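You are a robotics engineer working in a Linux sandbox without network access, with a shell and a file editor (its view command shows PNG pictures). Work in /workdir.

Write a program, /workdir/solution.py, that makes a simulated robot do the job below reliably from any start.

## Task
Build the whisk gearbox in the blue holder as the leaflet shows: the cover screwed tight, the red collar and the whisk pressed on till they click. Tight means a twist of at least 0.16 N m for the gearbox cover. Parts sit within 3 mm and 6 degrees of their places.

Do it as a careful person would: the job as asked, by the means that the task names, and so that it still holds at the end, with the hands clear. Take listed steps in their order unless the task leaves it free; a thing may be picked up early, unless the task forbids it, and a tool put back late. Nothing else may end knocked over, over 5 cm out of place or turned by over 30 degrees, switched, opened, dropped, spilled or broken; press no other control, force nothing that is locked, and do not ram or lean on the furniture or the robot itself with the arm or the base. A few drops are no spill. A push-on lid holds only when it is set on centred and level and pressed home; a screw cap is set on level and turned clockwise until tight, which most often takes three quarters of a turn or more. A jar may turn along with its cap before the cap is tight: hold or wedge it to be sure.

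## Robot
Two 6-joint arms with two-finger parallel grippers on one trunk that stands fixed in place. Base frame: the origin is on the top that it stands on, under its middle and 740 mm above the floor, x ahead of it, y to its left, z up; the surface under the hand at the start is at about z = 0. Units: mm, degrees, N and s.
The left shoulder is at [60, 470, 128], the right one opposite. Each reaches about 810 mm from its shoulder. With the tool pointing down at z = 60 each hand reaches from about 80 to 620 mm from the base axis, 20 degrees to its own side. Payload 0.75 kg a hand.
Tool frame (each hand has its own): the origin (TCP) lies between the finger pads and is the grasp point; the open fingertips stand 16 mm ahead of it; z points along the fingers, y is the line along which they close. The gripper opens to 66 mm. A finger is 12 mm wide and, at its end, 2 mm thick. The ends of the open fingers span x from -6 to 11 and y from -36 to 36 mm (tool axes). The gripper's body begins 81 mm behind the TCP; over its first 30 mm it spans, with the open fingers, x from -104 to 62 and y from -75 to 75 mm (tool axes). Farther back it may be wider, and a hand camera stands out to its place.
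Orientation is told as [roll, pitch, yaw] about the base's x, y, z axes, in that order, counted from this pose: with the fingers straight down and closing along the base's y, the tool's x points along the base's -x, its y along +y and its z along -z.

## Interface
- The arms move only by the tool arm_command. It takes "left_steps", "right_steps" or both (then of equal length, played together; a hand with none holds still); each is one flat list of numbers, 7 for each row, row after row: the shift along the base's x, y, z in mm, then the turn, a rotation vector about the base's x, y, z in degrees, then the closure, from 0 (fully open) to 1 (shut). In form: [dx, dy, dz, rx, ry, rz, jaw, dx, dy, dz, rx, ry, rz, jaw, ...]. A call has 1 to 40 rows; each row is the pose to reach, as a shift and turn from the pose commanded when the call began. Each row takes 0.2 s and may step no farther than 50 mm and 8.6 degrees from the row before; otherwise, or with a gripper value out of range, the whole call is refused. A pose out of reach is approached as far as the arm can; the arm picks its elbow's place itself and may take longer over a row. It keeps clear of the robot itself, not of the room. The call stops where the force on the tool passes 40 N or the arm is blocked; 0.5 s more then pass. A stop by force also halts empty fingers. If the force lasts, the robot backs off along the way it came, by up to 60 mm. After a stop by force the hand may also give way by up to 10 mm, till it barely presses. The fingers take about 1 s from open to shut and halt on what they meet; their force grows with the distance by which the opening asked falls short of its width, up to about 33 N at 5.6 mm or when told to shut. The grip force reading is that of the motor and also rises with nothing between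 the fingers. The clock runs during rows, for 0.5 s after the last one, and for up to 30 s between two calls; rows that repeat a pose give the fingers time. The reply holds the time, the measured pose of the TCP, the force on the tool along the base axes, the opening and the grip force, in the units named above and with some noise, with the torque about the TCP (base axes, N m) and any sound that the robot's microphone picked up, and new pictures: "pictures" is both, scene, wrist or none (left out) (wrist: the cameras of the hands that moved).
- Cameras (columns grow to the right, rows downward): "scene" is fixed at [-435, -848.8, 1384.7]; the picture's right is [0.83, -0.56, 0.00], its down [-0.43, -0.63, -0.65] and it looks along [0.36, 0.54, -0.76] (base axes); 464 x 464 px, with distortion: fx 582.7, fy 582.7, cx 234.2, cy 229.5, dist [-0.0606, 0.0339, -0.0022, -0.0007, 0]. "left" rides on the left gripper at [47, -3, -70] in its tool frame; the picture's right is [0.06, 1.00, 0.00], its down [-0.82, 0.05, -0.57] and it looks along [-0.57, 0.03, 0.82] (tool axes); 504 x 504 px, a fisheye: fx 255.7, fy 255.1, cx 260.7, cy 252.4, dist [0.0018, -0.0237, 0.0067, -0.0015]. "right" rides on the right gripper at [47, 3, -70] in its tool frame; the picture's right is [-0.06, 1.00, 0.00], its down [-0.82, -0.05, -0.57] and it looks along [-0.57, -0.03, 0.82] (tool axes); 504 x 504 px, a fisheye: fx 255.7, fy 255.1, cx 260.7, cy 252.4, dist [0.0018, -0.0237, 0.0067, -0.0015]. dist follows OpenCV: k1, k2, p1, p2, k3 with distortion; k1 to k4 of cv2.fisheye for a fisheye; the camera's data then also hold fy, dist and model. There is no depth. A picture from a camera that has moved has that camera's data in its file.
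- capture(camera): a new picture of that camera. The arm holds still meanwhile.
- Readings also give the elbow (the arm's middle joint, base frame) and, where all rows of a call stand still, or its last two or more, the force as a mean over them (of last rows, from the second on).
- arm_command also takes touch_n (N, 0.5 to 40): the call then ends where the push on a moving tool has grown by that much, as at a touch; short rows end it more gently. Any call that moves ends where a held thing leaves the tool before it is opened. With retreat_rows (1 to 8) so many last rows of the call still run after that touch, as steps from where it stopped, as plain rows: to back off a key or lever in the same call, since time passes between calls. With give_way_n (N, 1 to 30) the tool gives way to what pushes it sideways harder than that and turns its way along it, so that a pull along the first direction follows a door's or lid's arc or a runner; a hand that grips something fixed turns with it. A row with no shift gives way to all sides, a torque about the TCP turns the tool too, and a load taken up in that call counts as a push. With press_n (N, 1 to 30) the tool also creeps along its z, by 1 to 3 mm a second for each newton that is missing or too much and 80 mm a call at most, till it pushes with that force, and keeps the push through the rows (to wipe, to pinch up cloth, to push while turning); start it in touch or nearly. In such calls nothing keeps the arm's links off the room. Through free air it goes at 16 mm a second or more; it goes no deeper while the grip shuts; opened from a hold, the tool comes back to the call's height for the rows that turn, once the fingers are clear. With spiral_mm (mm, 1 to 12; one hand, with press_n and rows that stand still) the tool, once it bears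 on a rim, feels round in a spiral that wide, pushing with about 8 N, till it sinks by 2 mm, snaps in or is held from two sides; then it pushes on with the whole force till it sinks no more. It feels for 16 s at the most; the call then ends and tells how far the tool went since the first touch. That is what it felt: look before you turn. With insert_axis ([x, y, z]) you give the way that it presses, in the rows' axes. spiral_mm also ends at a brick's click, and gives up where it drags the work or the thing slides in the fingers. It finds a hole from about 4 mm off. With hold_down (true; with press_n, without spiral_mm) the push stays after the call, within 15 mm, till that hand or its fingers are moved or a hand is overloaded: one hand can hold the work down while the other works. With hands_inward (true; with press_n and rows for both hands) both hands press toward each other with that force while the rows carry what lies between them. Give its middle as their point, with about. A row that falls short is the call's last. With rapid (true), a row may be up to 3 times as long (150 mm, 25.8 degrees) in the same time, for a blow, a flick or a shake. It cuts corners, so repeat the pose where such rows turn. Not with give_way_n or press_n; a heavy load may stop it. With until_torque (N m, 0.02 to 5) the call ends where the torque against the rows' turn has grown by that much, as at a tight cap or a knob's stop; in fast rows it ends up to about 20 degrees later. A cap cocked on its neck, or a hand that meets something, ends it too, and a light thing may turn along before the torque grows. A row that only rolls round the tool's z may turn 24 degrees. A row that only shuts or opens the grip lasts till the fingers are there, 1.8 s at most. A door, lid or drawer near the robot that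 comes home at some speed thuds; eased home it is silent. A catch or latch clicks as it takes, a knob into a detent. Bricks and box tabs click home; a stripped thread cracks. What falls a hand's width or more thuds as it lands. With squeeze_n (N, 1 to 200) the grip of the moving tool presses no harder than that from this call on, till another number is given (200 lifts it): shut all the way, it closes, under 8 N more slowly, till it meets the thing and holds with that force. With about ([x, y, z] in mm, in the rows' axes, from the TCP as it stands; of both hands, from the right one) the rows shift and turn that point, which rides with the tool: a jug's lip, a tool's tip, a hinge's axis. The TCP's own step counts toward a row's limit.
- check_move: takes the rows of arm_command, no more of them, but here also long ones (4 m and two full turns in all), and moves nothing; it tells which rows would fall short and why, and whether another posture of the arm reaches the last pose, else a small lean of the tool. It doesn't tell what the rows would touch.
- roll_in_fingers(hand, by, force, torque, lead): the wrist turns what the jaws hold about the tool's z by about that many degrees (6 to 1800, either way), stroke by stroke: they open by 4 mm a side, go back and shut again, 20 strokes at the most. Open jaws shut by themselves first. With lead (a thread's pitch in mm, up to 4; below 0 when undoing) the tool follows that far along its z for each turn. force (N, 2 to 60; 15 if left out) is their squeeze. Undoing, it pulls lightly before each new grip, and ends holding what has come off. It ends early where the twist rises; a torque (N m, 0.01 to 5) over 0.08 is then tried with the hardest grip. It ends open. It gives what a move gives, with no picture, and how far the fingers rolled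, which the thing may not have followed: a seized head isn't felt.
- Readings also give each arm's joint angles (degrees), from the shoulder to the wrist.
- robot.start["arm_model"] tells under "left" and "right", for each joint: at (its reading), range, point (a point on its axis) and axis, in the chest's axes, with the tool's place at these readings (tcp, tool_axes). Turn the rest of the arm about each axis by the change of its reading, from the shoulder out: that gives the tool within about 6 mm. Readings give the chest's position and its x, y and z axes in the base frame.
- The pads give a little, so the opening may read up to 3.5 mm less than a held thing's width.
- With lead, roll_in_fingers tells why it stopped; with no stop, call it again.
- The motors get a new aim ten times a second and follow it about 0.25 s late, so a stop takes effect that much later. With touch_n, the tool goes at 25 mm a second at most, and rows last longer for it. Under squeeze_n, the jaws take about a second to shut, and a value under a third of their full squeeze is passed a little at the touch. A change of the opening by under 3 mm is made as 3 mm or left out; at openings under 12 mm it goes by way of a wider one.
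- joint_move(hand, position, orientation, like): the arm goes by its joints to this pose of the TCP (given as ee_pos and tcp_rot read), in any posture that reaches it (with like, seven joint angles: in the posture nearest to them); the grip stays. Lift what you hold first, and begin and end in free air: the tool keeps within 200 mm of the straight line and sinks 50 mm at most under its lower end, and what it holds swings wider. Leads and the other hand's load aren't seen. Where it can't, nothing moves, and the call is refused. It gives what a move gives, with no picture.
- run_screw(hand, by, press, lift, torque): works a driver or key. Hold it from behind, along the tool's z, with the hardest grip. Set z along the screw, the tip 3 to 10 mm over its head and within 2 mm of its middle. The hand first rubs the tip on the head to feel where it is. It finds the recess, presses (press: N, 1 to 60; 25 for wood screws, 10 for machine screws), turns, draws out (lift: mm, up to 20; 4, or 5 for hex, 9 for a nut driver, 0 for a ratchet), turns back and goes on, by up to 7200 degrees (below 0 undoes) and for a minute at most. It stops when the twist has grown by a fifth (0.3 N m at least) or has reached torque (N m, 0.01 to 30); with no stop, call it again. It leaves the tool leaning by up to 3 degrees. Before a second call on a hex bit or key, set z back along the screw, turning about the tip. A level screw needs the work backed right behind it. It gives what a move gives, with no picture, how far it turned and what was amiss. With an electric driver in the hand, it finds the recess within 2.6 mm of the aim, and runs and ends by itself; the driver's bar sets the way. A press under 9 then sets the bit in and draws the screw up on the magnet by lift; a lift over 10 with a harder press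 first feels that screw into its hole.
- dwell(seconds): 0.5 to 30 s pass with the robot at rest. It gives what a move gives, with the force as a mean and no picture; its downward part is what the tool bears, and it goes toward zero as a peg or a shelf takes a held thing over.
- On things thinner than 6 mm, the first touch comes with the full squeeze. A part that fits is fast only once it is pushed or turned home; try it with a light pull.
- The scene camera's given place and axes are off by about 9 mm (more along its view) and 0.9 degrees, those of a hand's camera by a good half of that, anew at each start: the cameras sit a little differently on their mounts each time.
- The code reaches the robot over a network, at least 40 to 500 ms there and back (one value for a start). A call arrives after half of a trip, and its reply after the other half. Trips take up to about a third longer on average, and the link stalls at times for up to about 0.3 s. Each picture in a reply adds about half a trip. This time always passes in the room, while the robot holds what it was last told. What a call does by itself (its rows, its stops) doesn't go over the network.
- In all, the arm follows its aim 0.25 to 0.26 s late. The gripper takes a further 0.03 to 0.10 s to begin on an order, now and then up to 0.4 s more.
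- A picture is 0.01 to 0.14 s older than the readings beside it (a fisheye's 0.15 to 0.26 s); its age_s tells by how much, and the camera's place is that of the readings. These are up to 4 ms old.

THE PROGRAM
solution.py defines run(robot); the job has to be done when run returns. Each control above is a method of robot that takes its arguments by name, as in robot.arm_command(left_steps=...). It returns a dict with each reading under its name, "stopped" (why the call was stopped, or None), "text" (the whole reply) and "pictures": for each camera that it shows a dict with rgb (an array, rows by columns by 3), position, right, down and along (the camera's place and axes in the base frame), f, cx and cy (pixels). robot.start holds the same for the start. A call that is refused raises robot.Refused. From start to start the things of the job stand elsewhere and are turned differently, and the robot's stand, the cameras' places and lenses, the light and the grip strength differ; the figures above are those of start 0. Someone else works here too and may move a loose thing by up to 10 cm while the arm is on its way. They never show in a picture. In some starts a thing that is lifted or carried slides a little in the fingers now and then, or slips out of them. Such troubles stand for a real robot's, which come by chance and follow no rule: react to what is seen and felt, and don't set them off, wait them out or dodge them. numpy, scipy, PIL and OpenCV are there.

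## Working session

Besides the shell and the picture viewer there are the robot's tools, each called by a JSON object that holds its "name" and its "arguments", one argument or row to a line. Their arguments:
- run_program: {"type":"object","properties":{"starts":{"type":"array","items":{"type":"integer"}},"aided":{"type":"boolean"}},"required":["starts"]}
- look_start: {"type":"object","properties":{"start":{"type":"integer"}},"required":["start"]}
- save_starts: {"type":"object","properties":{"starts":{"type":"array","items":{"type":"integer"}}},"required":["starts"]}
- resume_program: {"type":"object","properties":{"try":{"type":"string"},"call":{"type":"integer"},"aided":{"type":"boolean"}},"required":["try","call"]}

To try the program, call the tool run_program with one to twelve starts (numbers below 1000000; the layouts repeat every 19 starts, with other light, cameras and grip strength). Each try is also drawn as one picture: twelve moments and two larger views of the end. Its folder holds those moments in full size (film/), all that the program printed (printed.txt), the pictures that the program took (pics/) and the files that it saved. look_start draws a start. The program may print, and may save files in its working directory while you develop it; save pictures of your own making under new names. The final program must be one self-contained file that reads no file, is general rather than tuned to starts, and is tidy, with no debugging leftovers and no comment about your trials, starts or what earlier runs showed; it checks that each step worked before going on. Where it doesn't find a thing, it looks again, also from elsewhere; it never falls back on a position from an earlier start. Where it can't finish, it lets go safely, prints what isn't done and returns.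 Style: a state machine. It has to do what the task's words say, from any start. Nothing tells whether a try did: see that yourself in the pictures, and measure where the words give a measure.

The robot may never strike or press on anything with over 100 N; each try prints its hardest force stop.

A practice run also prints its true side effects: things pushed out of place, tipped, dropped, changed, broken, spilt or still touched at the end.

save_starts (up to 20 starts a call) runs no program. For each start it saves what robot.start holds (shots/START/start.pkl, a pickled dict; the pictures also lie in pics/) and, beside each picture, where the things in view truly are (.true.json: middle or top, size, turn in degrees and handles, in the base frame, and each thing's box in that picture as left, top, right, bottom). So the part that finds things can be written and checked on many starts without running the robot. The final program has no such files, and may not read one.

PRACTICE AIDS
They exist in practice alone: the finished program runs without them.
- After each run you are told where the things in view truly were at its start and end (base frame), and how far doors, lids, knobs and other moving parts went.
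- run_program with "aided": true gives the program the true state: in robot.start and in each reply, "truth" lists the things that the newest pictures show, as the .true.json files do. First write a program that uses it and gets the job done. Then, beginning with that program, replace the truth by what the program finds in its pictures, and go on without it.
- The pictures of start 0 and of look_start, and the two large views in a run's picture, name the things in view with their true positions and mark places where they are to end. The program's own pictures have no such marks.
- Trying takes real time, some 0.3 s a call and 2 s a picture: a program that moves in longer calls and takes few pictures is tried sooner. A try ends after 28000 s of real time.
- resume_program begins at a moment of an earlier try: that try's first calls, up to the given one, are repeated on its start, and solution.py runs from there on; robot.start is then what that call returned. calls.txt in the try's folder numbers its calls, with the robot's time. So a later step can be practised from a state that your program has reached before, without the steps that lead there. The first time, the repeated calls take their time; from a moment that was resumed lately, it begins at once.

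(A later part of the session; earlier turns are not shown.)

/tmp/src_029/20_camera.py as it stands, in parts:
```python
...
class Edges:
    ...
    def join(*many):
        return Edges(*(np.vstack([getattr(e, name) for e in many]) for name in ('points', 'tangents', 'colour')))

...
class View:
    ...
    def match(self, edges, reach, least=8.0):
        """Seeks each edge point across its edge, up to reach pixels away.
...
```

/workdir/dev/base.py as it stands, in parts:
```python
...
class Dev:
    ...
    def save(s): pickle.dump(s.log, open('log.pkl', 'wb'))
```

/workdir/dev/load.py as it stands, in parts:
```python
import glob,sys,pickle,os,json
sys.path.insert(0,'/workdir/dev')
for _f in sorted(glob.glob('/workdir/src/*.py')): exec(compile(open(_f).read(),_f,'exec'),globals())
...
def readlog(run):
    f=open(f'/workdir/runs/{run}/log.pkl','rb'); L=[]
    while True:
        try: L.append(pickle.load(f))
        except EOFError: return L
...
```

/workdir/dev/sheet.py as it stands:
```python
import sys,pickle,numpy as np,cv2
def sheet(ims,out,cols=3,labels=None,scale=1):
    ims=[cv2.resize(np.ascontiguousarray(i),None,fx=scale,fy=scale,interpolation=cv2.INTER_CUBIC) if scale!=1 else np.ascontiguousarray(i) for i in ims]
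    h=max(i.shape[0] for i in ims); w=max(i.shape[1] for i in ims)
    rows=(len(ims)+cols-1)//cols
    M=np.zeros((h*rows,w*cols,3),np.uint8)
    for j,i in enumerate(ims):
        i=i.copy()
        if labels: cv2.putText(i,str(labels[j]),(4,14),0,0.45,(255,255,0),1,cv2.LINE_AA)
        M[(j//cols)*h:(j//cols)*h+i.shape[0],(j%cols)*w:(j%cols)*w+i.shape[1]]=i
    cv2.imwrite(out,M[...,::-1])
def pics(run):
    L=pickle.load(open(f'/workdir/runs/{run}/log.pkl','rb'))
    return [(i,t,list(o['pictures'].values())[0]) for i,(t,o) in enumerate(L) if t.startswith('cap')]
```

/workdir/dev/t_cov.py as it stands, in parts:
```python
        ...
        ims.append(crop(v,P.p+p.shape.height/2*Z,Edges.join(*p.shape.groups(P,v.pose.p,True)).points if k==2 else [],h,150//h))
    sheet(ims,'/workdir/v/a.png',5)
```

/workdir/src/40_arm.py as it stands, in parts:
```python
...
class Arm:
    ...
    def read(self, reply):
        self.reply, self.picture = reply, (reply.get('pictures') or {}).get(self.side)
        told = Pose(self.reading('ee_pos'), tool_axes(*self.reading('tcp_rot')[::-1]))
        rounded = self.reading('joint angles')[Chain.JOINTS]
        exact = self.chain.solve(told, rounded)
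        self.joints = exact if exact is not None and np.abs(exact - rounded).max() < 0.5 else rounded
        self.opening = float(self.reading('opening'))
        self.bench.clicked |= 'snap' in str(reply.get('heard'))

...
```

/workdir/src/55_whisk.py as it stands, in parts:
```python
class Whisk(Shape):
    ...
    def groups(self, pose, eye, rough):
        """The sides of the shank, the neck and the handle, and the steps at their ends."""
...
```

{"name": "run_program", "arguments": {
  "starts": [1,2,3,4,11,17],
  "aided": true
}}

```text
start 1: the program ran to its end; ended at 1376 s after 526 calls; force stops 1, the hardest at 47 N; side effects: none; picture: runs/031_start1/film.png
truly, at the start (base frame, mm): brass pinion middle [413.0, -211.0, 9.0], turned 154.0 degrees; yellow bell gear middle [208.0, -237.0, 17.0], turned -101.0 degrees; pin deck middle [189.0, -335.0, 17.0], turned -101.0 degrees; spindle gear middle [301.0, -255.0, 24.0], turned -101.0 degrees; brass bush middle [248.0, 237.0, 9.0], turned -123.0 degrees; spindle bearing middle [212.0, 183.0, 8.0], turned -123.0 degrees; white planet gear middle [143.0, 305.0, 9.0], turned -123.0 degrees; black planet gear middle [196.0, 271.0, 9.0], turned -123.0 degrees; white planet gear middle [108.0, 250.0, 9.0], turned -123.0 degrees; black planet gear middle [160.0, 216.0, 9.0], turned -123.0 degrees; white planet gear middle [73.0, 196.0, 9.0], turned -123.0 degrees; black planet gear middle [125.0, 162.0, 9.0], turned -123.0 degrees; gearbox cover middle [282.0, -353.0, 38.0], turned -101.0 degrees; nose collar middle [177.0, 128.0, 9.0], turned -123.0 degrees; wire whisk middle [291.0, -158.0, 15.0], turned -104.0 degrees; gear base middle [200.0, -40.0, 26.0], turned -90.0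 degrees
truly, at the end (base frame, mm): spindle gear middle [199.0, -40.0, 73.0], turned -119.0 degrees; gearbox cover middle [200.0, -40.0, 60.0], turned -71.0 degrees; nose collar middle [200.0, -40.0, 91.0], turned -80.0 degrees; wire whisk middle [313.0, -207.0, 34.0], turned -166.0 degrees; blue gear tray middle [160.0, 216.0, 8.0], turned -123.0 degrees; gear base middle [200.0, -40.0, 26.0], turned -90.0 degrees; whisk block middle [325.0, -40.0, 9.0], turned -90.0 degrees; white gear tray middle [241.0, -293.0, 8.0], turned -101.0 degrees; leaflet middle [568.0, -61.0, 133.0], turned -81.0 degrees
Trouble: the brass bush does not go on
Trouble: a place is out of reach
Trouble: steps must be a list of 7 to 280 entries
Trouble: steps must be a list of 7 to 280 entries
Trouble: an arm finds no way home
Trouble: stopped in row 5 (right hand): the force on the tool passed its limit at 47 N (the readings are from after the stop); the commanded pose is now the measured one
Trouble: the wire whisk does not click
Trouble: no arm can get there
Trouble: no arm can get there
Trouble: no arm can get there
Trouble: no arm can get there
Trouble: no arm can get there
Trouble: no arm can get there
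Trouble: no arm can get there
Trouble: no arm can get there
Trouble: an arm finds no way home
Not done: fasten the wire whisk

start 2: the program ran to its end; ended at 1196 s after 503 calls; force stops 1, the hardest at 40 N; side effects: none; picture: runs/031_start2/film.png
truly, at the start (base frame, mm): brass pinion middle [162.0, -147.0, 9.0], turned -139.0 degrees; yellow bell gear middle [258.0, -210.0, 17.0], turned -85.0 degrees; pin deck middle [266.0, -310.0, 17.0], turned -85.0 degrees; spindle gear middle [352.0, -202.0, 24.0], turned -85.0 degrees; brass bush middle [337.0, 323.0, 9.0], turned -92.0 degrees; spindle bearing middle [334.0, 258.0, 8.0], turned -92.0 degrees; white planet gear middle [213.0, 328.0, 9.0], turned -92.0 degrees; black planet gear middle [275.0, 326.0, 9.0], turned -92.0 degrees; white planet gear middle [210.0, 263.0, 9.0], turned -92.0 degrees; black planet gear middle [272.0, 261.0, 9.0], turned -92.0 degrees; white planet gear middle [208.0, 198.0, 9.0], turned -92.0 degrees; black planet gear middle [270.0, 196.0, 9.0], turned -92.0 degrees; gearbox cover middle [361.0, -302.0, 38.0], turned -85.0 degrees; nose collar middle [332.0, 194.0, 9.0], turned -92.0 degrees; wire whisk middle [358.0, 39.0, 15.0], turned -91.0 degrees; white gear tray middle [307.0, -256.0, 8.0], turned -85.0 degrees
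truly, at the end (base frame, mm): spindle gear middle [250.0, 11.0, 73.0], turned -84.0 degrees; gearbox cover middle [250.0, 10.0, 60.0], turned -53.0 degrees; nose collar middle [250.0, 10.0, 91.0], turned -110.0 degrees; wire whisk middle [311.0, 108.0, 15.0], turned 100.0 degrees; blue gear tray middle [272.0, 261.0, 8.0], turned -92.0 degrees; white gear tray middle [307.0, -256.0, 8.0], turned -85.0 degrees; gear base middle [250.0, 10.0, 26.0], turned -89.0 degrees; whisk block middle [400.0, 3.0, 9.0], turned -95.0 degrees
Trouble: the fingers shut to 0 mm on the wire whisk
Trouble: the wire whisk does not click
Trouble: the wire whisk does not click
Trouble: the wire whisk does not click
Trouble: the wire whisk does not click
Trouble: the wire whisk does not click
Trouble: the wire whisk does not click
Trouble: the wire whisk does not click
Trouble: the wire whisk does not click
Trouble: the wire whisk does not click
Not done: fasten the wire whisk

start 3: the program ran to its end; ended at 1236 s after 463 calls; force stops 0; side effects: none; picture: runs/031_start3/film.png
truly, at the start (base frame, mm): brass pinion middle [322.0, -48.0, 9.0], turned -71.0 degrees; yellow bell gear middle [194.0, -212.0, 17.0], turned -87.0 degrees; pin deck middle [199.0, -312.0, 17.0], turned -87.0 degrees; spindle gear middle [289.0, -207.0, 24.0], turned -87.0 degrees; brass bush middle [315.0, 363.0, 9.0], turned -83.0 degrees; spindle bearing middle [324.0, 298.0, 8.0], turned -83.0 degrees; white planet gear middle [193.0, 347.0, 9.0], turned -83.0 degrees; black planet gear middle [254.0, 355.0, 9.0], turned -83.0 degrees; white planet gear middle [201.0, 282.0, 9.0], turned -83.0 degrees; black planet gear middle [262.0, 290.0, 9.0], turned -83.0 degrees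; white planet gear middle [209.0, 218.0, 9.0], turned -83.0 degrees; black planet gear middle [271.0, 226.0, 9.0], turned -83.0 degrees; gearbox cover middle [294.0, -307.0, 38.0], turned -87.0 degrees; nose collar middle [332.0, 234.0, 9.0], turned -83.0 degrees; wire whisk middle [299.0, 115.0, 15.0], turned -125.0 degrees; blue gear tray middle [262.0, 290.0, 8.0], turned -83.0 degrees
truly, at the end (base frame, mm): spindle gear middle [250.0, 10.0, 73.0], turned -71.0 degrees; gearbox cover middle [250.0, 10.0, 60.0], turned -55.0 degrees; nose collar middle [250.0, 10.0, 91.0], turned -56.0 degrees; wire whisk middle [339.0, -341.0, 22.0], turned 91.0 degrees; blue gear tray middle [262.0, 290.0, 8.0], turned -83.0 degrees; white gear tray middle [241.0, -260.0, 8.0], turned -87.0 degrees; gear base middle [250.0, 10.0, 26.0], turned -88.0 degrees; whisk block middle [375.0, 10.0, 9.0], turned -90.0 degrees; leaflet middle [564.0, -39.0, 133.0], turned -96.0 degrees
Trouble: the wire whisk does not click
Trouble: the wire whisk does not click
Trouble: the wire whisk does not click
Trouble: the wire whisk does not click
Trouble: the wire whisk does not click
Trouble: the wire whisk does not click
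Trouble: the wire whisk does not click
Trouble: the wire whisk does not click
Trouble: the wire whisk does not click
Not done: fasten the wire whisk

start 4: the program ran to its end; ended at 1080 s after 451 calls; force stops 0; side effects: none; picture: runs/031_start4/film.png
truly, at the start (base frame, mm): brass pinion middle [225.0, -57.0, 9.0], turned 141.0 degrees; yellow bell gear middle [171.0, -210.0, 17.0], turned -100.0 degrees; pin deck middle [153.0, -308.0, 17.0], turned -100.0 degrees; spindle gear middle [264.0, -226.0, 24.0], turned -100.0 degrees; brass bush middle [325.0, 286.0, 9.0], turned -98.0 degrees; spindle bearing middle [316.0, 221.0, 8.0], turned -98.0 degrees; white planet gear middle [202.0, 302.0, 9.0], turned -98.0 degrees; black planet gear middle [263.0, 294.0, 9.0], turned -98.0 degrees; white planet gear middle [193.0, 238.0, 9.0], turned -98.0 degrees; black planet gear middle [254.0, 230.0, 9.0], turned -98.0 degrees; white planet gear middle [184.0, 174.0, 9.0], turned -98.0 degrees; black planet gear middle [246.0, 165.0, 9.0], turned -98.0 degrees; gearbox cover middle [247.0, -325.0, 38.0], turned -100.0 degrees; nose collar middle [307.0, 157.0, 9.0], turned -98.0 degrees; wire whisk middle [284.0, -37.0, 24.0], turned 18.0 degrees; leaflet middle [520.0, -33.0, 133.0], turned -81.0 degrees
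truly, at the end (base frame, mm): brass pinion middle [225.0, -57.0, 9.0], turned 141.0 degrees; spindle gear middle [149.0, 10.0, 73.0], turned -134.0 degrees; gearbox cover middle [150.0, 10.0, 60.0], turned -100.0 degrees; nose collar middle [150.0, 10.0, 91.0], turned -28.0 degrees; wire whisk middle [201.0, 50.0, 24.0], turned 163.0 degrees; white gear tray middle [206.0, -267.0, 8.0], turned -100.0 degrees; blue gear tray middle [254.0, 230.0, 8.0], turned -98.0 degrees; whisk block middle [251.0, -18.0, 9.0], turned -88.0 degrees; gear base middle [150.0, 10.0, 26.0], turned -91.0 degrees; leaflet middle [520.0, -33.0, 133.0], turned -81.0 degrees
Trouble: the pin deck does not go on
Trouble: no hand can take the wire whisk
Trouble: no hand can take the wire whisk
Trouble: no hand can take the wire whisk
Trouble: no hand can take the wire whisk
Trouble: no hand can take the wire whisk
Trouble: no hand can take the wire whisk
Trouble: no hand can take the wire whisk
Trouble: no hand can take the wire whisk
Trouble: no hand can take the wire whisk
Not done: set the wire whisk

start 11: the program ran to its end; ended at 385 s after 127 calls; force stops 0; side effects: none; picture: runs/031_start11/film.png
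truly, at the start (base frame, mm): brass pinion middle [108.0, -7.0, 9.0], turned -52.0 degrees; yellow bell gear middle [259.0, -161.0, 17.0], turned -91.0 degrees; pin deck middle [257.0, -261.0, 17.0], turned -91.0 degrees; spindle gear middle [354.0, -163.0, 24.0], turned -91.0 degrees; brass bush middle [350.0, 323.0, 9.0], turned -91.0 degrees; spindle bearing middle [348.0, 258.0, 8.0], turned -91.0 degrees; white planet gear middle [226.0, 326.0, 9.0], turned -91.0 degrees; black planet gear middle [288.0, 325.0, 9.0], turned -91.0 degrees; white planet gear middle [224.0, 261.0, 9.0], turned -91.0 degrees; black planet gear middle [286.0, 260.0, 9.0], turned -91.0 degrees; white planet gear middle [222.0, 196.0, 9.0], turned -91.0 degrees; black planet gear middle [284.0, 195.0, 9.0], turned -91.0 degrees; gearbox cover middle [352.0, -263.0, 38.0], turned -91.0 degrees; nose collar middle [346.0, 193.0, 9.0], turned -91.0 degrees; wire whisk middle [331.0, -32.0, 77.0], turned -97.0 degrees; white gear tray middle [303.0, -212.0, 8.0], turned -91.0 degrees
truly, at the end (base frame, mm): brass pinion middle [83.0, -59.0, 6.0], turned -25.0 degrees; yellow bell gear middle [259.0, -161.0, 17.0], turned -91.0 degrees; pin deck middle [257.0, -261.0, 17.0], turned -91.0 degrees; spindle gear middle [354.0, -163.0, 24.0], turned -91.0 degrees; brass bush middle [350.0, 323.0, 9.0], turned -91.0 degrees; spindle bearing middle [348.0, 258.0, 8.0], turned -91.0 degrees; white planet gear middle [226.0, 326.0, 9.0], turned -91.0 degrees; black planet gear middle [288.0, 325.0, 9.0], turned -91.0 degrees; white planet gear middle [224.0, 261.0, 9.0], turned -91.0 degrees; black planet gear middle [286.0, 260.0, 9.0], turned -91.0 degrees; white planet gear middle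 [222.0, 196.0, 9.0], turned -91.0 degrees; black planet gear middle [284.0, 195.0, 9.0], turned -91.0 degrees; gearbox cover middle [352.0, -263.0, 38.0], turned -91.0 degrees; nose collar middle [346.0, 193.0, 9.0], turned -91.0 degrees; wire whisk middle [331.0, -32.0, 77.0], turned -97.0 degrees; blue gear tray middle [286.0, 260.0, 8.0], turned -91.0 degrees
Trouble: the fingers shut to 0 mm on the brass pinion
Trouble: the fingers shut to 0 mm on the brass pinion
Trouble: the fingers shut to 0 mm on the brass pinion
Trouble: the fingers shut to 0 mm on the brass pinion
Trouble: the fingers shut to 0 mm on the brass pinion
Trouble: the fingers shut to 0 mm on the brass pinion
Trouble: the fingers shut to 0 mm on the brass pinion
Trouble: the fingers shut to 0 mm on the brass pinion
Trouble: the fingers shut to 0 mm on the brass pinion
Not done: set the brass pinion, set the white planet gear, set the white planet gear, set the white planet gear, set the yellow bell gear, set the pin deck, set the black planet gear, set the black planet gear, set the black planet gear, set the spindle gear, set the brass bush, set the spindle bearing, set the gearbox cover, set the nose collar, set the wire whisk

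start 17: the program ran to its end; ended at 1011 s after 470 calls; force stops 0; side effects: none; picture: runs/031_start17/film.png
truly, at the start (base frame, mm): brass pinion middle [-4.0, 233.0, 9.0], turned -126.0 degrees; yellow bell gear middle [156.0, -49.0, 17.0], turned -90.0 degrees; pin deck middle [156.0, -149.0, 17.0], turned -90.0 degrees; spindle gear middle [251.0, -48.0, 24.0], turned -90.0 degrees; brass bush middle [336.0, 412.0, 9.0], turned -90.0 degrees; spindle bearing middle [336.0, 347.0, 8.0], turned -90.0 degrees; white planet gear middle [212.0, 413.0, 9.0], turned -90.0 degrees; black planet gear middle [274.0, 413.0, 9.0], turned -90.0 degrees; white planet gear middle [212.0, 348.0, 9.0], turned -90.0 degrees; black planet gear middle [274.0, 348.0, 9.0], turned -90.0 degrees; white planet gear middle [211.0, 283.0, 9.0], turned -90.0 degrees; black planet gear middle [273.0, 283.0, 9.0], turned -90.0 degrees; gearbox cover middle [252.0, -148.0, 38.0], turned -90.0 degrees; nose collar middle [335.0, 282.0, 9.0], turned -90.0 degrees; wire whisk middle [317.0, 74.0, 15.0], turned -8.0 degrees; blue gear tray middle [274.0, 348.0, 8.0], turned -90.0 degrees
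truly, at the end (base frame, mm): yellow bell gear middle [150.0, 109.0, 49.0], turned -153.0 degrees; pin deck middle [149.0, 109.0, 49.0], turned -92.0 degrees; spindle gear middle [251.0, -48.0, 24.0], turned -90.0 degrees; brass bush middle [336.0, 412.0, 9.0], turned -90.0 degrees; spindle bearing middle [335.0, 347.0, 8.0], turned -90.0 degrees; black planet gear middle [274.0, 413.0, 9.0], turned -90.0 degrees; black planet gear middle [273.0, 348.0, 9.0], turned -90.0 degrees; black planet gear middle [258.0, 271.0, 9.0], turned 105.0 degrees; gearbox cover middle [252.0, -148.0, 38.0], turned -90.0 degrees; nose collar middle [335.0, 282.0, 9.0], turned -90.0 degrees; wire whisk middle [317.0, 74.0, 15.0], turned -8.0 degrees; blue gear tray middle [273.0, 348.0, 8.0], turned -90.0 degrees; whisk block middle [265.0, 127.0, 9.0], turned -90.0 degrees; gear base middle [150.0, 110.0, 26.0], turned -92.0 degrees; white gear tray middle [201.0, -99.0, 8.0], turned -90.0 degrees; leaflet middle [527.0, 117.0, 133.0], turned -97.0 degrees
Trouble: the black planet gear does not go on
Trouble: the black planet gear does not go on
Trouble: the black planet gear does not go on
Trouble: the black planet gear does not go on
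Trouble: the black planet gear does not go on
Trouble: the black planet gear does not go on
Trouble: the black planet gear does not go on
Trouble: the black planet gear does not go on
Trouble: the black planet gear does not go on
Not done: set the black planet gear, set the black planet gear, set the black planet gear, set the spindle gear, set the brass bush, set the spindle bearing, set the gearbox cover, set the nose collar, set the wire whisk
```

```bash
cd /workdir
cat > dev/sm.py <<'E'
"compact story of each try of a run: per part the states, as letters"
import sys,glob,re
for d in sorted(glob.glob(f'/workdir/runs/{sys.argv[1]}*'),key=lambda d:int(d.split('start')[1].split('_')[0])):
    out=[];cur=None;cpu=0
    for l in open(d+'/out.txt'):
        w=l.split()
        if not w: continue
        if w[0]=='cpu': cpu+=int(w[1]); continue
        if 'TROUBLE' in l: out.append(f'[{w[0]} {w[3]}: {" ".join(w[4:])[:34]}]'); continue
        if 'Error' in l: out.append('!!'+l.strip()[:80]); continue
        m=re.match(r'\s*(\d+) t\s*([\d.]+) (\w+)\s*(\S+ \S+)?',l)
        if not m: continue
        n,t,s,p=m.groups()
        if s=='approach' and p!=cur: cur=p; out.append(f' {p.split()[0][:2]}{p.split()[1][:2]}@{n}:')
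        if s=='release': cur=None
        out.append({'approach':'','grasp':'g','carry':'','aim':'','land':'L','lift_again':'^','release':'.','search':'S','put_down':'P','back_off':'b','screw':'s','reach_cover':'R','reach_top':'T','press':'p','survey':'','finish':'F'}.get(s,s))
    print(d.split('/')[-1],''.join(out)[:int(sys.argv[2]) if len(sys.argv)>2 else 700],'cpu',cpu)
E
python dev/sm.py 031
```

```text
031_start1  brpi@22:gL. whpl@41:gL. whpl@56:gL^L. whpl@74:gL. yebe@91:gL. pide@107:gL. blpl@126:gL. blpl@145:gL. blpl@159:gL. spge@176:gL. brbu@192:gL^L^L^L^L[219 lift_again: the brass bush does not go on]bPgL^L^L^L. spbe@257:gL. geco@272:gL.Rsssssss noco@330:gL.Tp wiwh@357:g^^^^[379 aim: a place is out of reach]b[383 put_down: steps must be a list of 7 to 280 e]b[387 put_down: steps must be a list of 7 to 280 e]bPSSS[407 approach: an arm finds no way home]bSSSS[444 grasp: stopped in row 5 (right hand): the]bSgL.T[488 press: the wire whisk does not click]b[492 reach_top: no arm can get there]b[496 reach_top: no arm can get there]b[500 reach_top: no arm can get there]b[504 reach_top: no arm can get ther cpu 89
031_start2  brpi@22:gL. whpl@41:gL. whpl@59:SgL. whpl@76:gL. yebe@97:gL. pide@112:gL. blpl@133:gL. blpl@148:gL. blpl@163:gL. spge@179:gL. brbu@195:g^L. spbe@211:gL. geco@232:gL.Rsssssss noco@287:gL.Tp wiwh@310:[318 grasp: the fingers shut to 0 mm on the wi]bSgL^L^L.T[372 press: the wire whisk does not click]bT[387 press: the wire whisk does not click]bT[404 press: the wire whisk does not click]bT[419 press: the wire whisk does not click]bT[434 press: the wire whisk does not click]bT[449 press: the wire whisk does not click]bT[465 press: the wire whisk does not click]bT[480 press: the wire whisk does not click]bT[495 press: the wire whisk does not click]F cpu 47
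031_start3  brpi@22:gL^L. whpl@43:gL. whpl@57:gL. whpl@72:gL. yebe@87:gL. pide@101:gL. blpl@117:gL. blpl@131:gL. blpl@145:gL. spge@162:gL. brbu@181:gL. spbe@194:gL. geco@214:gL.Rsssssss noco@269:gL.Tp wiwh@290:gL^L^L.T[327 press: the wire whisk does not click]bT[342 press: the wire whisk does not click]bT[359 press: the wire whisk does not click]bT[374 press: the wire whisk does not click]bT[389 press: the wire whisk does not click]bT[404 press: the wire whisk does not click]bT[421 press: the wire whisk does not click]bT[438 press: the wire whisk does not click]bT[455 press: the wire whisk does not click]F cpu 45
031_start4  brpi@22:gL. whpl@47:g^L. whpl@76:gL. whpl@90:gL. yebe@105:SgL. pide@123:gL^L^L^L^L[153 lift_again: the pin deck does not go on]bPgL. blpl@178:gL^L^L. blpl@205:gL. blpl@222:gL. spge@243:gL. brbu@259:gL^L. spbe@280:gL. geco@298:gL.Rssssssssss noco@371:gL.Tp[391 approach: no hand can take the wire whisk]b wiwh@395:S[397 approach: no hand can take the wire whisk]bS[403 approach: no hand can take the wire whisk]bS[411 approach: no hand can take the wire whisk]bS[417 approach: no hand can take the wire whisk]bS[425 approach: no hand can take the wire whisk]bS[431 approach: no hand can take the wire whisk]bS[437 approach: no hand can take the wire whisk]bS[443 approach: no hand can take the wire w cpu 45
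031_start11  brpi@23:S[30 grasp: the fingers shut to 0 mm on the br]bS[41 grasp: the fingers shut to 0 mm on the br]bS[52 grasp: the fingers shut to 0 mm on the br]bS[63 grasp: the fingers shut to 0 mm on the br]bS[74 grasp: the fingers shut to 0 mm on the br]bS[85 grasp: the fingers shut to 0 mm on the br]bS[97 grasp: the fingers shut to 0 mm on the br]bS[108 grasp: the fingers shut to 0 mm on the br]bS[119 grasp: the fingers shut to 0 mm on the br]F cpu 45
031_start17  brpi@24:gL. whpl@40:gL. whpl@54:gL. whpl@69:gL. yebe@83:gL. pide@101:g^L^L. blpl@127:gL^L^L^L^L[155 lift_again: the black planet gear does not go ]bPgL^L^L^L^L[191 lift_again: the black planet gear does not go ]bPgL^L^L^L^L[226 lift_again: the black planet gear does not go ]bPgL^L^L^L^L[263 lift_again: the black planet gear does not go ]bPgL^L^L^L^L[302 lift_again: the black planet gear does not go ]bPgL^L^L^L^L[341 lift_again: the black planet gear does not go ]bPgL^L^L^L^L[379 lift_again: the black planet gear does not go ]bPgL^L^L^L^L[420 lift_again: the black planet gear does not go ]bPgL^L^L^L^L[456 lift_again: the black planet gear does not go ]F cpu 43
```

```bash
cd /workdir; for d in runs/031_*; do echo $d $(stat -c %y $d/solution.py | cut -c12-19) $(stat -c %y $d/state_2[234].pkl | head -1| cut -c12-19) $(stat -c %y $d/out.txt | cut -c12-19) $(ls $d/pics/*.png | wc -l) $(du -sh $d | cut -f1); done; df -h /workdir /tmp | tail -2; du -sh /tmp/states; grep -A40 "approach   wire" runs/031_start3/out.txt | head -24 | cut -c1-220
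```

```text
runs/031_start1 07:15:06 07:17:53 08:02:12 216 349M
runs/031_start11 07:14:31 07:17:27 07:24:12 57 96M
runs/031_start17 07:15:08 07:17:56 07:51:06 254 398M
runs/031_start2 07:14:32 07:17:41 07:54:49 164 262M
runs/031_start3 07:14:33 07:17:32 07:55:50 158 264M
runs/031_start4 07:14:33 07:17:28 07:55:25 180 294M
/dev/vda        252G  6.3G   75G   8% /
/dev/vda        252G  6.3G   75G   8% /
785M	/tmp/states
 290 t 806.4 approach   wire whisk   l op 31.7 F[ 0.1 -1.9  2.6] at[324.9  53.2   2.5] lean17 fit0.35 presence0.51 TRUE[299, 115, 15] z-22 tilt81 yaw-125 
 293 t 813.5 grasp      wire whisk   l op 12.4 F[ 0.6 -0.8  3.4] at[324.9  53.4   3.2] lean18 held[29.7 -0.3 23.5] fit0.61 presence0.44 TRUE[294, 114, 15] z-22 tilt81 yaw-121 
 299 t 830.6 carry      wire whisk   l op 12.3 F[ 1.5 -0.4  4.3] miss[ 0.3  0.1 17.3] held[29.7 -0.3 23.5] tilt0.5  TRUE[248, 10, 180] z110 tilt0 yaw44 
 301 t 834.6 aim        wire whisk   l op 12.3 F[ 1.2 -0.4  1.9] miss[ 0.3 -0.5  3.7] held[29.8  0.1 23.6] tilt0.4 fit0.68 TRUE[251, 11, 166] z97 tilt0 yaw44 
 302 t 837.3 land       wire whisk   l op 12.3 F[0.4 1.5 9.7] miss[ 0.8 -2.  -0.5] held[29.8  0.1 23.6] tilt0.8  TRUE[252, 11, 162] z93 tilt1 yaw45 
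 303 t 839.6 lift_again wire whisk   l op 12.3 F[ 0.4  0.2 -5.9] miss[-0.3  0.9 15.2] held[29.8  0.1 23.6] tilt0.0  TRUE[250, 13, 178] z108 tilt0 yaw45 
 305 t 843.3 aim        wire whisk   l op 12.3 F[2.5 0.  2.2] miss[ 0.6 -0.1  3. ] held[29.9  0.1 23.5] tilt0.2 fit0.72 TRUE[252, 13, 166] z97 tilt0 yaw45 
 306 t 845.7 land       wire whisk   l op 12.3 F[1.9 1.1 9.3] miss[-0.3 -1.7 -0.8] held[29.9  0.1 23.5] tilt1.0  TRUE[252, 13, 162] z92 tilt1 yaw45 
 307 t 848.0 lift_again wire whisk   l op 12.3 F[-0.2  0.2 -5.7] miss[-0.8  0.3 15. ] held[29.9  0.1 23.5] tilt0.2  TRUE[251, 14, 178] z108 tilt0 yaw45 
 311 t 854.8 aim        wire whisk   l op 12.3 F[ 0.6 -1.5  3.3] miss[ 0.4 -0.1  3.5] held[29.8  0.2 23.5] tilt0.2 fit0.64 TRUE[251, 10, 166] z97 tilt1 yaw45 
 312 t 857.4 land       wire whisk   l op 12.3 F[1.1 0.8 7.1] miss[ 0.6 -1.7 -3.8] held[29.8  0.2 23.5] tilt0.5  TRUE[251, 9, 159] z89 tilt0 yaw45 
 315 t 863.6 release    wire whisk   l op 22.6 F[ 6.6 -7.  -3.1] local[ 1.8  2.4 87. ]  TRUE[281, 62, 169] z97 tilt29 yaw-26 
 317 t 872.3 reach_top  wire whisk   l op 21.9 F[  5.4 -12.9   4.2]  TRUE[257, -1, 284] z211 tilt21 yaw19 
    320 tip [  1.9  -0.1 222.4] lean 11.4 turned 1090 op 21.7 F [-0.5 -0.8  1. ] M [-0.02, -0.03, 0.03]  ([254.0, 1.0, 264.0], [191.0, 336.0], 19.0, 22)
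    321 tip [  3.4  -3.3 209.2] lean 10.1 turned 1090 op 21.7 F [-0.9  3.3 -0.3] M [-0.03, 0.04, 0.01]  ([256.0, -3.0, 250.0], [178.0, 323.0], 19.0, 23)
    322 tip [  2.    0.3 217.1] lean 10.6 turned 1090 op 21.6 F [-1.9  4.  -1.1] M [-0.16, -0.14, 0.02]  ([254.0, 1.0, 258.0], [186.0, 331.0], 19.0, 23)
    323 tip [  2.3  -1.3 214.8] lean 10.7 turned 1090 op 21.4 F [ 1.  -2.   3.3] M [0.19, 0.14, 0.0]  ([255.0, 0.0, 256.0], [184.0, 329.0], 19.0, 23)
    324 tip [  1.5   1.1 209.5] lean 9.4 turned 1090 op 21.4 F [ 1.1 -1.3  3.8] M [0.16, 0.11, 0.0]  ([254.0, 1.0, 251.0], [178.0, 323.0], 19.0, 24)
    325 tip [  2.3  -0.8 204.6] lean 9.2 turned 1090 op 21.4 F [ 0.3 -0.8  2.6] M [-0.14, 0.01, 0.01]  ([255.0, -1.0, 246.0], [173.0, 318.0], 18.0, 24)
    326 tip [  1.4   2.5 197.5] lean 7.8 turned 1090 op 21.3 F [-0.8  2.3  0.7] M [-0.11, 0.01, -0.02]  ([255.0, 1.0, 238.0], [166.0, 310.0], 18.0, 26)
327 TROUBLE in press the wire whisk does not click
 331 t 907.2 back_off   wire whisk   l op 30.1 F[-5.5 12.  -8.3]  TRUE[339, -341, 22] z-9 tilt86 yaw91 
 333 t 910.8 reach_top  wire whisk   l op 12.1 F[  5.  -14.4   6.4]  TRUE[339, -341, 22] z-9 tilt86 yaw91 
    335 tip [  1.9  -0.6 221.3] lean 11.4 turned 1090 op 12.1 F [ 0.1  0.3 -1.1] M [-0.22, 0.02, -0.03]  ([339.0, -341.0, 22.0], [-9.0, 53.0], 91.0, 86)
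```

```bash
cd /workdir; grep -A9 "^ 312" runs/031_start3/moves.txt | head -0; awk '$1>=311 && $1<=317' runs/031_start3/moves.txt | cut -c1-170; cat > dev/show.py <<'E'
"show.py RUN n1 n2 ... : the wrist pictures of these calls side by side (upside down), with truth of a named thing"
import sys; sys.path.insert(0,'/workdir/dev')
from load import *
from PIL import Image
L=readlog(sys.argv[1]); ims=[]
for n in map(int,sys.argv[2:]):
    for h,p in (L[n][2].get('pictures') or {}).items():
        im=np.ascontiguousarray(p['rgb'][20:440,60:460]); cv2.putText(im,f'{n} {h}',(5,15),0,.5,(255,255,0)); ims.append(im)
while len(ims)>4 and len(ims)%4: ims.append(ims[0]*0)
Image.fromarray(np.vstack([np.hstack(ims[i:i+4]) for i in range(0,len(ims),4)])).save('/workdir/v/a.png')
E
python dev/show.py 031_start3 293 312 315 317; grep -A22 "approach   wire" runs/031_start2/out.txt | head -24 | cut -c1-190
```

```text
311 l 2 goal [251.   16.5 134.5] err [ 0.4 -0.2 -0.7  0.1 -0.1 -0. ] F [ 0.6 -1.5  3.3] op 12.3
312 l 7 goal [251.   16.5 121.3] err [ 0.9 -1.4  5.1 -0.5  0.1  0.3] F [1.1 0.8 7.1] op 12.3
313 l 1 goal [251.7  15.1 126.4] err [ 0.1  0.3 -0.4  0.2  0.3  0.2] F [-1.2  1.1  4.6] op 12.3
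315 l 9 goal [271.9  50.6 145.6] err [-0.9 -1.1  1.6  0.  -0.1  0.1] F [ 6.6 -7.  -3.1] op 22.6
317 l 27 goal [249.5   6.3 257.6] err [ 1.4 -0.1  1.1  0.3 -0.4 -0.6] F [  5.4 -12.9   4.2] op 21.9
 310 t 771.4 approach   wire whisk   r op 31.0 F[1.5 2.3 3.5] at[358.1 -31.4   2.6] lean4 fit0.55 presence0.58 TRUE[358, 39, 15] z-17 tilt81 yaw-91 
318 TROUBLE in grasp the fingers shut to 0 mm on the wire whisk
 322 t 792.1 back_off   wire whisk   r op  9.9 F[ 0.7  0.6 -5.1] fit0.69 presence0.59 TRUE[344, 40, 15] z-22 tilt81 yaw-157 
 322 t 792.1 approach   wire whisk   r op  9.9 F[ 0.7  0.6 -5.1] at[357.9 -31.1   4.1] lean1  TRUE[344, 40, 15] z-22 tilt81 yaw-157 
 324 t 795.1 search     [('wire wh', [335, -29, 5])]
 326 t 804.0 approach   wire whisk   r op 31.7 F[2.4 2.1 2.7] at[335.8 -30.7   2.1] lean3 fit0.42 presence0.52 TRUE[344, 40, 15] z-22 tilt81 yaw-157 
 334 t 816.6 grasp      wire whisk   r op 12.5 F[ 5.4  7.9 -0.3] at[336.1 -30.7   3. ] lean2 held[29.9 -0.1 14.8] fit0.64 presence0.57 TRUE[344, 40, 15] z-22 tilt81 yaw-157 
 336 t 824.0 carry      wire whisk   r op 12.5 F[0.8 1.2 3.7] miss[ 0.3 -1.4 15.6] held[29.9 -0.1 14.8] tilt0.4  TRUE[249, 11, 180] z110 tilt1 yaw-119 
 338 t 827.6 aim        wire whisk   r op 12.5 F[1.2 0.3 3.5] miss[-0.6  0.1  2.9] held[29.9 -0.1 14.8] tilt0.2 fit0.81 TRUE[249, 9, 166] z95 tilt1 yaw-119 
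 339 t 829.8 land       wire whisk   r op 12.5 F[-0.9 -3.9 11.4] miss[ 1.   1.  -0.7] held[29.9 -0.1 14.8] tilt1.3  TRUE[251, 9, 162] z93 tilt0 yaw-120 stops so far: 1, the hardest at 40 N
 340 t 831.9 lift_again wire whisk   r op 12.5 F[-0.5  0.4 -7. ] miss[-1.   0.  16.5] held[29.9 -0.1 14.8] tilt0.4  TRUE[249, 9, 180] z110 tilt1 yaw-119 
 346 t 840.0 aim        wire whisk   r op 12.5 F[-0.8 -2.3  3.1] miss[-0.4  0.7  3. ] held[29.9 -0.  14.8] tilt0.1 fit0.84 TRUE[249, 9, 166] z95 tilt2 yaw-119 
 347 t 842.3 land       wire whisk   r op 12.5 F[-1.8 -3.5 10.7] miss[ 0.7  1.7 -0.6] held[29.9 -0.  14.8] tilt1.1  TRUE[250, 9, 162] z93 tilt0 yaw-120 stops so far: 1, the hardest at 40 N
 348 t 844.3 lift_again wire whisk   r op 12.5 F[-1.  -0.1 -7.6] miss[ 0.2 -0.6 17.9] held[29.9 -0.  14.8] tilt0.5  TRUE[249, 8, 181] z111 tilt1 yaw-119 
 355 t 854.2 aim        wire whisk   r op 12.5 F[1.6 0.5 2.6] miss[0.2 0.1 0.6] held[29.9 -0.  14.8] tilt0.3 fit0.79 TRUE[251, 12, 163] z93 tilt2 yaw-120 
 356 t 856.3 land       wire whisk   r op 12.5 F[1.  0.1 7.2] miss[ 0.4  1.4 -3.5] held[29.9 -0.  14.8] tilt0.7  TRUE[250, 12, 159] z89 tilt1 yaw-119 stops so far: 1, the hardest at 40 N
 359 t 862.1 release    wire whisk   r op 22.4 F[ 2.8  5.9 -4.9] local[-1.2 -2.  87. ]  TRUE[311, 108, 15] z-21 tilt81 yaw100 
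 361 t 870.9 reach_top  wire whisk   r op 12.5 F[ 6.6 16.1  6.6]  TRUE[311, 108, 15] z-21 tilt81 yaw100 
    365 tip [ -0.1   1.8 224. ] lean 11.8 turned 1085 op 12.5 F [1.6 5.5 3.6] M [-0.24, 0.03, 0.0] stops so far: 1, the hardest at 40 N ([311.0, 108.0, 15.0], [-21.0, 52.0], 100.0, 81)
    366 tip [  0.8   3.7 208.9] lean 9.8 turned 1085 op 12.5 F [-1.3 -2.9 -0.2] M [0.18, -0.02, 0.01] stops so far: 1, the hardest at 40 N ([311.0, 108.0, 15.0], [-21.0, 52.0], 100.0, 81)
    367 tip [ -1.4   2.8 219.6] lean 11.3 turned 1085 op 12.5 F [1.4 2.9 4.1] M [-0.14, 0.15, 0.02] stops so far: 1, the hardest at 40 N ([311.0, 108.0, 15.0], [-21.0, 52.0], 100.0, 81)
    368 tip [ -0.3  -0.6 215.8] lean 10.2 turned 1085 op 12.5 F [-0.4  1.1  3.3] M [-0.18, 0.1, -0.01] stops so far: 1, the hardest at 40 N ([311.0, 108.0, 15.0], [-21.0, 52.0], 100.0, 81)
    369 tip [ -0.8   1.4 207. ] lean 9.7 turned 1085 op 12.5 F [2.1 2.5 3.2] M [-0.19, 0.03, -0.01] stops so far: 1, the hardest at 40 N ([311.0, 108.0, 15.0], [-21.0, 52.0], 100.0, 81)
    370 tip [ -1.   -1.8 202.1] lean 8.6 turned 1085 op 12.5 F [1.1 1.  2.5] M [-0.16, 0.04, 0.01] stops so far: 1, the hardest at 40 N ([311.0, 108.0, 15.0], [-21.0, 52.0], 100.0, 81)
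```

View /workdir/v/a.png

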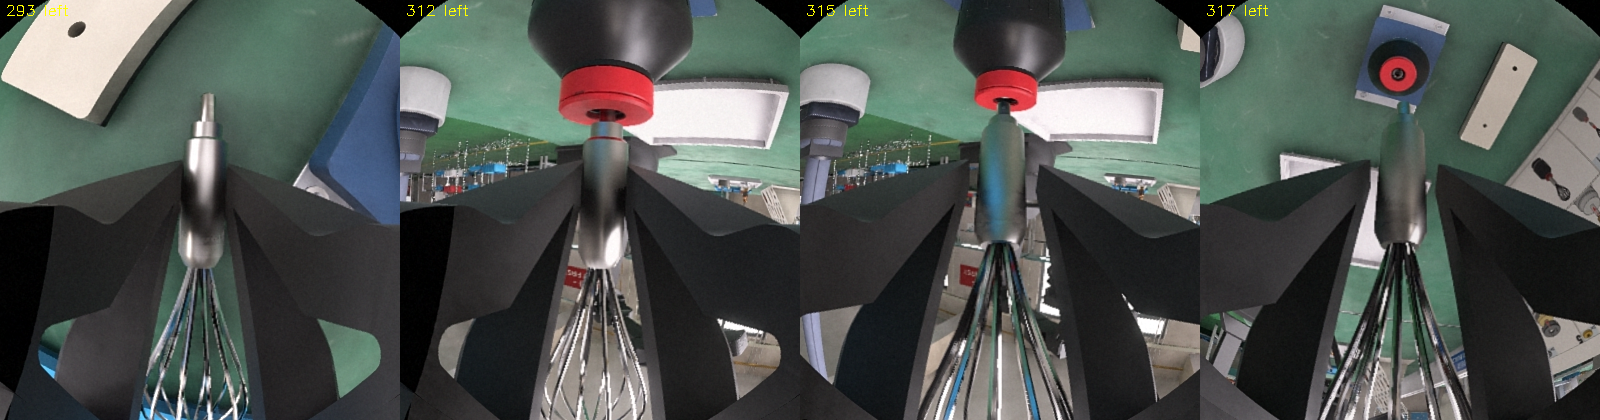

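```bash
cd /workdir; cat > dev/tr.py <<'E'
"tr.py RUN first last name... : truth of named things per call, when it changes"
import sys; sys.path.insert(0,'/workdir/dev')
from load import *
L=readlog(sys.argv[1]); last={}
for n in range(int(sys.argv[2]),min(len(L),int(sys.argv[3])+1)):
    o=L[n][2]; s=''
    for name in sys.argv[4:]:
        c=[t for t in o.get('truth') or [] if name in t['name'] and 'tray' not in t['name'] and 'block' not in t['name']]
        d=' '.join(f"{[int(x) for x in t['centre']]}z{int(t['foot_top_z'][0])} t{t['tilt']} y{int(t['yaw'])}" for t in c)
        if c and d!=last.get(name): s+=f' {name}:{d}'; last[name]=d
    if s: print(n,s)
E
python dev/tr.py 028_start0 28 44 'spindle gear' whisk; echo; python dev/tr.py 029_start0 0 15 'spindle gear' whisk; echo;  python dev/tr.py 031_start2 336 359 'spindle gear' whisk;  grep -A32 "approach   wire" runs/031_start1/out.txt | cut -c1-190 | head -14; grep -B3 -A6 " land       wire" runs/031_start1/out.txt | cut -c1-190
```

```text
28  spindle gear:[250, 11, 73]z53 t0 y-80 whisk:[249, 10, 166]z95 t3 y-104
29  whisk:[250, 10, 162]z92 t2 y-104
30  whisk:[249, 10, 179]z108 t3 y-105
31  whisk:[249, 10, 168]z97 t3 y-104
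32  whisk:[251, 10, 166]z97 t1 y-105
33  whisk:[249, 10, 165]z95 t1 y-104
34  whisk:[251, 10, 175]z105 t0 y-105
35  whisk:[249, 11, 167]z98 t1 y-104
36  whisk:[251, 10, 165]z95 t1 y-105
37  spindle gear:[250, 10, 73]z53 t0 y-80 whisk:[250, 10, 160]z91 t0 y-104
38  spindle gear:[250, 11, 73]z53 t0 y-80 whisk:[250, 11, 157]z87 t1 y-105
39  spindle gear:[249, 9, 73]z53 t0 y-80 whisk:[249, 9, 157]z87 t0 y-104
40  spindle gear:[250, 11, 73]z53 t0 y-80 whisk:[251, 12, 155]z85 t1 y-105
41  spindle gear:[249, 9, 73]z53 t0 y-80 whisk:[249, 8, 155]z86 t0 y-105
42  spindle gear:[250, 10, 73]z53 t0 y-80 whisk:[250, 10, 155]z85 t1 y-105
43  spindle gear:[249, 8, 73]z52 t1 y-80 whisk:[248, 5, 155]z84 t3 y-106
44  spindle gear:[250, 10, 72]z52 t0 y-80 whisk:[248, 7, 154]z84 t3 y-105

0  spindle gear:[250, 11, 73]z53 t0 y-80 whisk:[250, 11, 157]z87 t1 y-105
1  whisk:[249, 11, 157]z87 t1 y-105
2  whisk:[249, 10, 157]z87 t1 y-105
9  whisk:[250, 10, 157]z87 t1 y-105
10  whisk:[251, 11, 151]z81 t1 y-105
11  whisk:[250, 11, 151]z81 t0 y-105

336  spindle gear:[249, 10, 73]z53 t0 y-83 whisk:[249, 11, 180]z110 t1 y-119
337  whisk:[251, 10, 169]z99 t1 y-120
338  whisk:[249, 9, 166]z95 t1 y-119
339  spindle gear:[250, 12, 73]z52 t1 y-83 whisk:[251, 9, 162]z93 t0 y-120
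340  spindle gear:[250, 11, 73]z53 t0 y-83 whisk:[249, 9, 180]z110 t1 y-119
341  whisk:[250, 9, 169]z99 t2 y-120
342  whisk:[250, 8, 166]z96 t2 y-120
343  spindle gear:[249, 11, 73]z53 t0 y-83 whisk:[249, 8, 166]z95 t2 y-119
344  spindle gear:[250, 11, 73]z53 t0 y-83 whisk:[250, 9, 164]z94 t1 y-119
345  whisk:[248, 9, 174]z103 t1 y-120
346  whisk:[249, 9, 166]z95 t2 y-119
347  spindle gear:[251, 11, 73]z53 t0 y-84 whisk:[250, 9, 162]z93 t0 y-120
348  spindle gear:[250, 11, 73]z53 t0 y-84 whisk:[249, 8, 181]z111 t1 y-119
349  whisk:[251, 11, 168]z97 t2 y-119
350  whisk:[249, 11, 164]z94 t2 y-119
351  whisk:[251, 11, 174]z103 t1 y-119
352  whisk:[252, 12, 164]z94 t2 y-119
353  whisk:[251, 11, 171]z101 t1 y-120
354  whisk:[249, 13, 165]z95 t2 y-119
355  whisk:[251, 12, 163]z93 t2 y-120
356  whisk:[250, 12, 159]z89 t1 y-119
358  whisk:[303, 104, 16]z-24 t81 y71
359  whisk:[311, 108, 15]z-21 t81 y100
 357 t 822.9 approach   wire whisk   r op 31.0 F[ 0.3 -0.4  3.7] at[ 361.3 -155.9    2. ] lean2 fit0.54 presence0.47 TRUE[291, -158, 15] z-25 tilt81 yaw-104 
 360 t 829.1 grasp      wire whisk   r op 12.5 F[1.7 1.5 3.8] at[ 361.3 -156.6    1.9] lean2 held[32.1 -0.1 15.7] fit0.42 presence0.46 TRUE[291, -158, 15] z-25 tilt81 yaw-104 
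 362 t 836.4 carry      wire whisk   r op 12.5 F[ 3.8  7.5 -1.1] miss[ 89.1 -15.1  16.4] held[32.1 -0.1 15.7] tilt43.9  TRUE[260, -21, 159] z91 tilt44 yaw108 
 372 t 905.0 aim        wire whisk   r op 12.5 F[ 4.3  7.2 -2.2] miss[ 90.4 -20.6   3.4] held[32.  -0.1 15.7] tilt43.3 fit0.69 TRUE[262, -27, 149] z81 tilt44 yaw109 
 373 t 910.8 lift_again wire whisk   r op 12.5 F[ 4.1  7.2 -2. ] miss[ 90.7 -20.6  15.7] held[32.  -0.1 15.7] tilt44.1  TRUE[264, -28, 160] z91 tilt45 yaw108 
 374 t 918.2 aim        wire whisk   r op 12.5 F[ 3.5  6.8 -2.9] miss[ 93.1 -22.   11.6] held[31.8 -0.  15.7] tilt45.3 fit0.81 TRUE[267, -31, 155] z87 tilt45 yaw108 
 375 t 924.4 lift_again wire whisk   r op 12.5 F[ 3.4  7.1 -1.8] miss[ 91.6 -20.8  17.4] held[31.8 -0.  15.7] tilt44.4  TRUE[266, -30, 160] z92 tilt45 yaw108 
 376 t 932.0 aim        wire whisk   r op 12.5 F[ 4.4  8.  -3.5] miss[ 91.4 -21.9  11.8] held[31.7  0.  15.7] tilt44.0 fit0.78 TRUE[264, -31, 156] z88 tilt44 yaw108 
 377 t 937.7 lift_again wire whisk   r op 12.5 F[ 3.8  7.9 -1.5] miss[ 89.6 -21.1  18.3] held[31.7  0.  15.7] tilt43.8  TRUE[262, -31, 162] z93 tilt44 yaw108 
 378 t 944.7 aim        wire whisk   r op 12.5 F[ 4.3  7.6 -1.9] miss[ 92.4 -21.8  13.9] held[31.6 -0.  15.7] tilt45.4 fit0.85 TRUE[267, -37, 157] z89 tilt45 yaw108 
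 379 t 951.0 lift_again wire whisk   r op 12.5 F[ 4.3  5.8 -4.4] miss[ 91.1 -22.6  20.2] held[31.6 -0.  15.7] tilt44.8  TRUE[264, -36, 162] z95 tilt45 yaw108 
379 TROUBLE in aim a place is out of reach
 380 t 952.4 back_off   wire whisk   r op 12.5 F[ 3.2  5.7 -4.1] fit0.78 TRUE[264, -36, 163] z95 tilt45 yaw108 
REFUSED arm_command steps must be a list of 7 to 280 entries
 459 t1210.5 grasp      wire whisk   r op 12.5 F[ 5.7  3.3 -0.2] at[ 343.  -346.    22.1] lean17 held[29.8  0.2 19.7] fit0.73 presence0.50 TRUE[337, -276, 24] z-4 tilt89 yaw-179 
 461 t1217.8 carry      wire whisk   r op 12.5 F[ 0.3 -0.2  3.7] miss[-0.2 -1.  15.1] held[29.8  0.2 19.7] tilt0.5  TRUE[204, -50, 177] z107 tilt2 yaw180 
 465 t1222.9 aim        wire whisk   r op 12.5 F[-2.9 -5.6  3.4] miss[-0.5  0.2  2.6] held[29.7 -0.  19.6] tilt0.2 fit0.76 TRUE[207, -53, 165] z95 tilt2 yaw180 
 466 t1225.1 land       wire whisk   r op 12.5 F[ 0.9 -0.4  5.2] miss[ 1.2  0.2 -7.3] held[29.7 -0.  19.6] tilt0.5  TRUE[208, -53, 155] z85 tilt1 yaw180 stops so far: 1, the hardest at 47 N
 469 t1230.7 release    wire whisk   r op 22.7 F[ 2.6  5.9 -5.5] local[  7.7 -13.6  87. ]  TRUE[191, -126, 153] z78 tilt33 yaw-67 
 474 t1237.5 reach_top  wire whisk   r op 22.1 F[-0.5 -6.4 -0.6]  TRUE[220, -108, 316] z243 tilt39 yaw-70 
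    481 tip [ 34.6 -31.3 291.5] lean 75.2 turned 1090 op 22.1 F [-1.1 -3.4  0.2] M [0.02, -0.06, 0.1] right hand out of reach, approached as far as the arm can: r ([220.0, -107.0, 316.0], [2
    482 tip [ 35.  -30.6 292.4] lean 75.4 turned 1090 op 21.8 F [-0.4  0.4  0.5] M [0.07, 0.08, 0.09] stops so far: 1, the hardest at 47 N ([221.0, -107.0, 317.0], [244.0, 390.0], -70.0, 39)
    483 tip [ 35.7 -31.  286.8] lean 74.8 turned 1090 op 21.8 F [-0.3  1.   1.1] M [-0.08, -0.09, -0.09] stops so far: 1, the hardest at 47 N ([221.0, -107.0, 312.0], [239.0, 386.0], -71.0, 
    484 tip [ 34.5 -30.2 282.6] lean 74.4 turned 1090 op 21.8 F [0.  0.7 0.8] M [0.09, 0.02, 0.08] stops so far: 1, the hardest at 47 N ([221.0, -106.0, 309.0], [235.0, 383.0], -71.0, 37)
```

```bash
cd /workdir; head -8 runs/031_start4/out.txt | cut -c1-520; python dev/show.py 031_start4 24 26 27 30 33 37 40; python - <<'E'
import sys; sys.path.insert(0,'/workdir/dev')
from load import *
L=readlog('031_start1')
print(L[361][2]['text'][:300]); print([l for l in L[362][2]['text'].split('\n') if not l.startswith(('left','right_','chest','truth'))], L[360][2]['right_joint angles'], L[362][2]['right_joint angles'])
print(L[0][2]['arm_model']['left']['range'])
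E
```

```text
  20 t  63.7 survey     [('white p', [182, 169, 4]), ('white p', [191, 232, 4]), ('white p', [201, 297, 4]), ('gearbox', [236, -326, 4]), ('black p', [243, 159, 4]), ('yellow ', [162, -214, 4]), ('nose co', [304, 150, 4]), ('black p', [262, 288, 4]), ('black p', [252, 223, 4]), ('spindle', [255, -228, 4]), ('spindle', [314, 214, 4]), ('pin dec', [143, -313, 4]), ('brass b', [323, 278, 4]), ('brass p', [217, -61, 0]), ('wire wh', [213, -62, 28])]
     cpu 45
  22 t  85.4 approach   brass pinion r op 30.0 F[-0.4  0.3  2. ] at[221.  -58.5   0. ] lean24 presence0.60 TRUE[225, -57, 9] z0 tilt0 yaw141 
  30 t  97.2 grasp      brass pinion r op 11.5 F[ 0.9 -8.5 31.1] at[220.9 -58.8   0. ] lean24 held[-2.7 -0.  34.5] fit0.38 presence0.66 TRUE[225, -57, 9] z0 tilt0 yaw141 
  32 t 101.5 carry      brass pinion r op 11.4 F[1.1 1.2 3.3] miss[-7.8 -6.2 -0. ] held[-2.7 -0.  34.5] tilt1.8  TRUE[225, -57, 9] z0 tilt0 yaw141 
  39 t 111.5 aim        brass pinion r op 11.4 F[3.  7.8 1.1] miss[-0.9  0.   3.4] held[-2.6 -0.  34.5] tilt0.1 fit0.23 TRUE[225, -57, 9] z0 tilt0 yaw141 
  40 t 113.3 land       brass pinion r op 11.4 F[0.6 1.5 5.5] miss[ -0.1  -1.  -10.3] held[-2.6 -0.  34.5] tilt0.7  TRUE[225, -57, 9] z0 tilt0 yaw141 
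  43 t 119.0 release    brass pinion r op 17.2 F[ -5.5 -12.6  -1. ] local[-1.7 -0.9 27. ] presence0.08 TRUE[225, -57, 9] z0 tilt0 yaw141 
every row is in reach
['clock: 836.4', "right hand out of reach, approached as far as the arm can: row 28 (row 28: the arm can't take that pose from this posture; short by 9.0 mm and 7.0 degrees)", "right joints allow a turn about the tool's z of: [360.0, -310.0]"] [47.5, 19.9, 0.0, 104.4, 3.9, 55.5, -128.0] [61.1, 0.5, 0.0, 124.8, -5.8, 0.4, -29.3]
[[-175.0, 175.0], [-104.0, 70.0], [0.0, 0.0], [2.0, 178.0], [-175.0, 175.0], [-105.0, 126.0], [-175.0, 175.0]]
```

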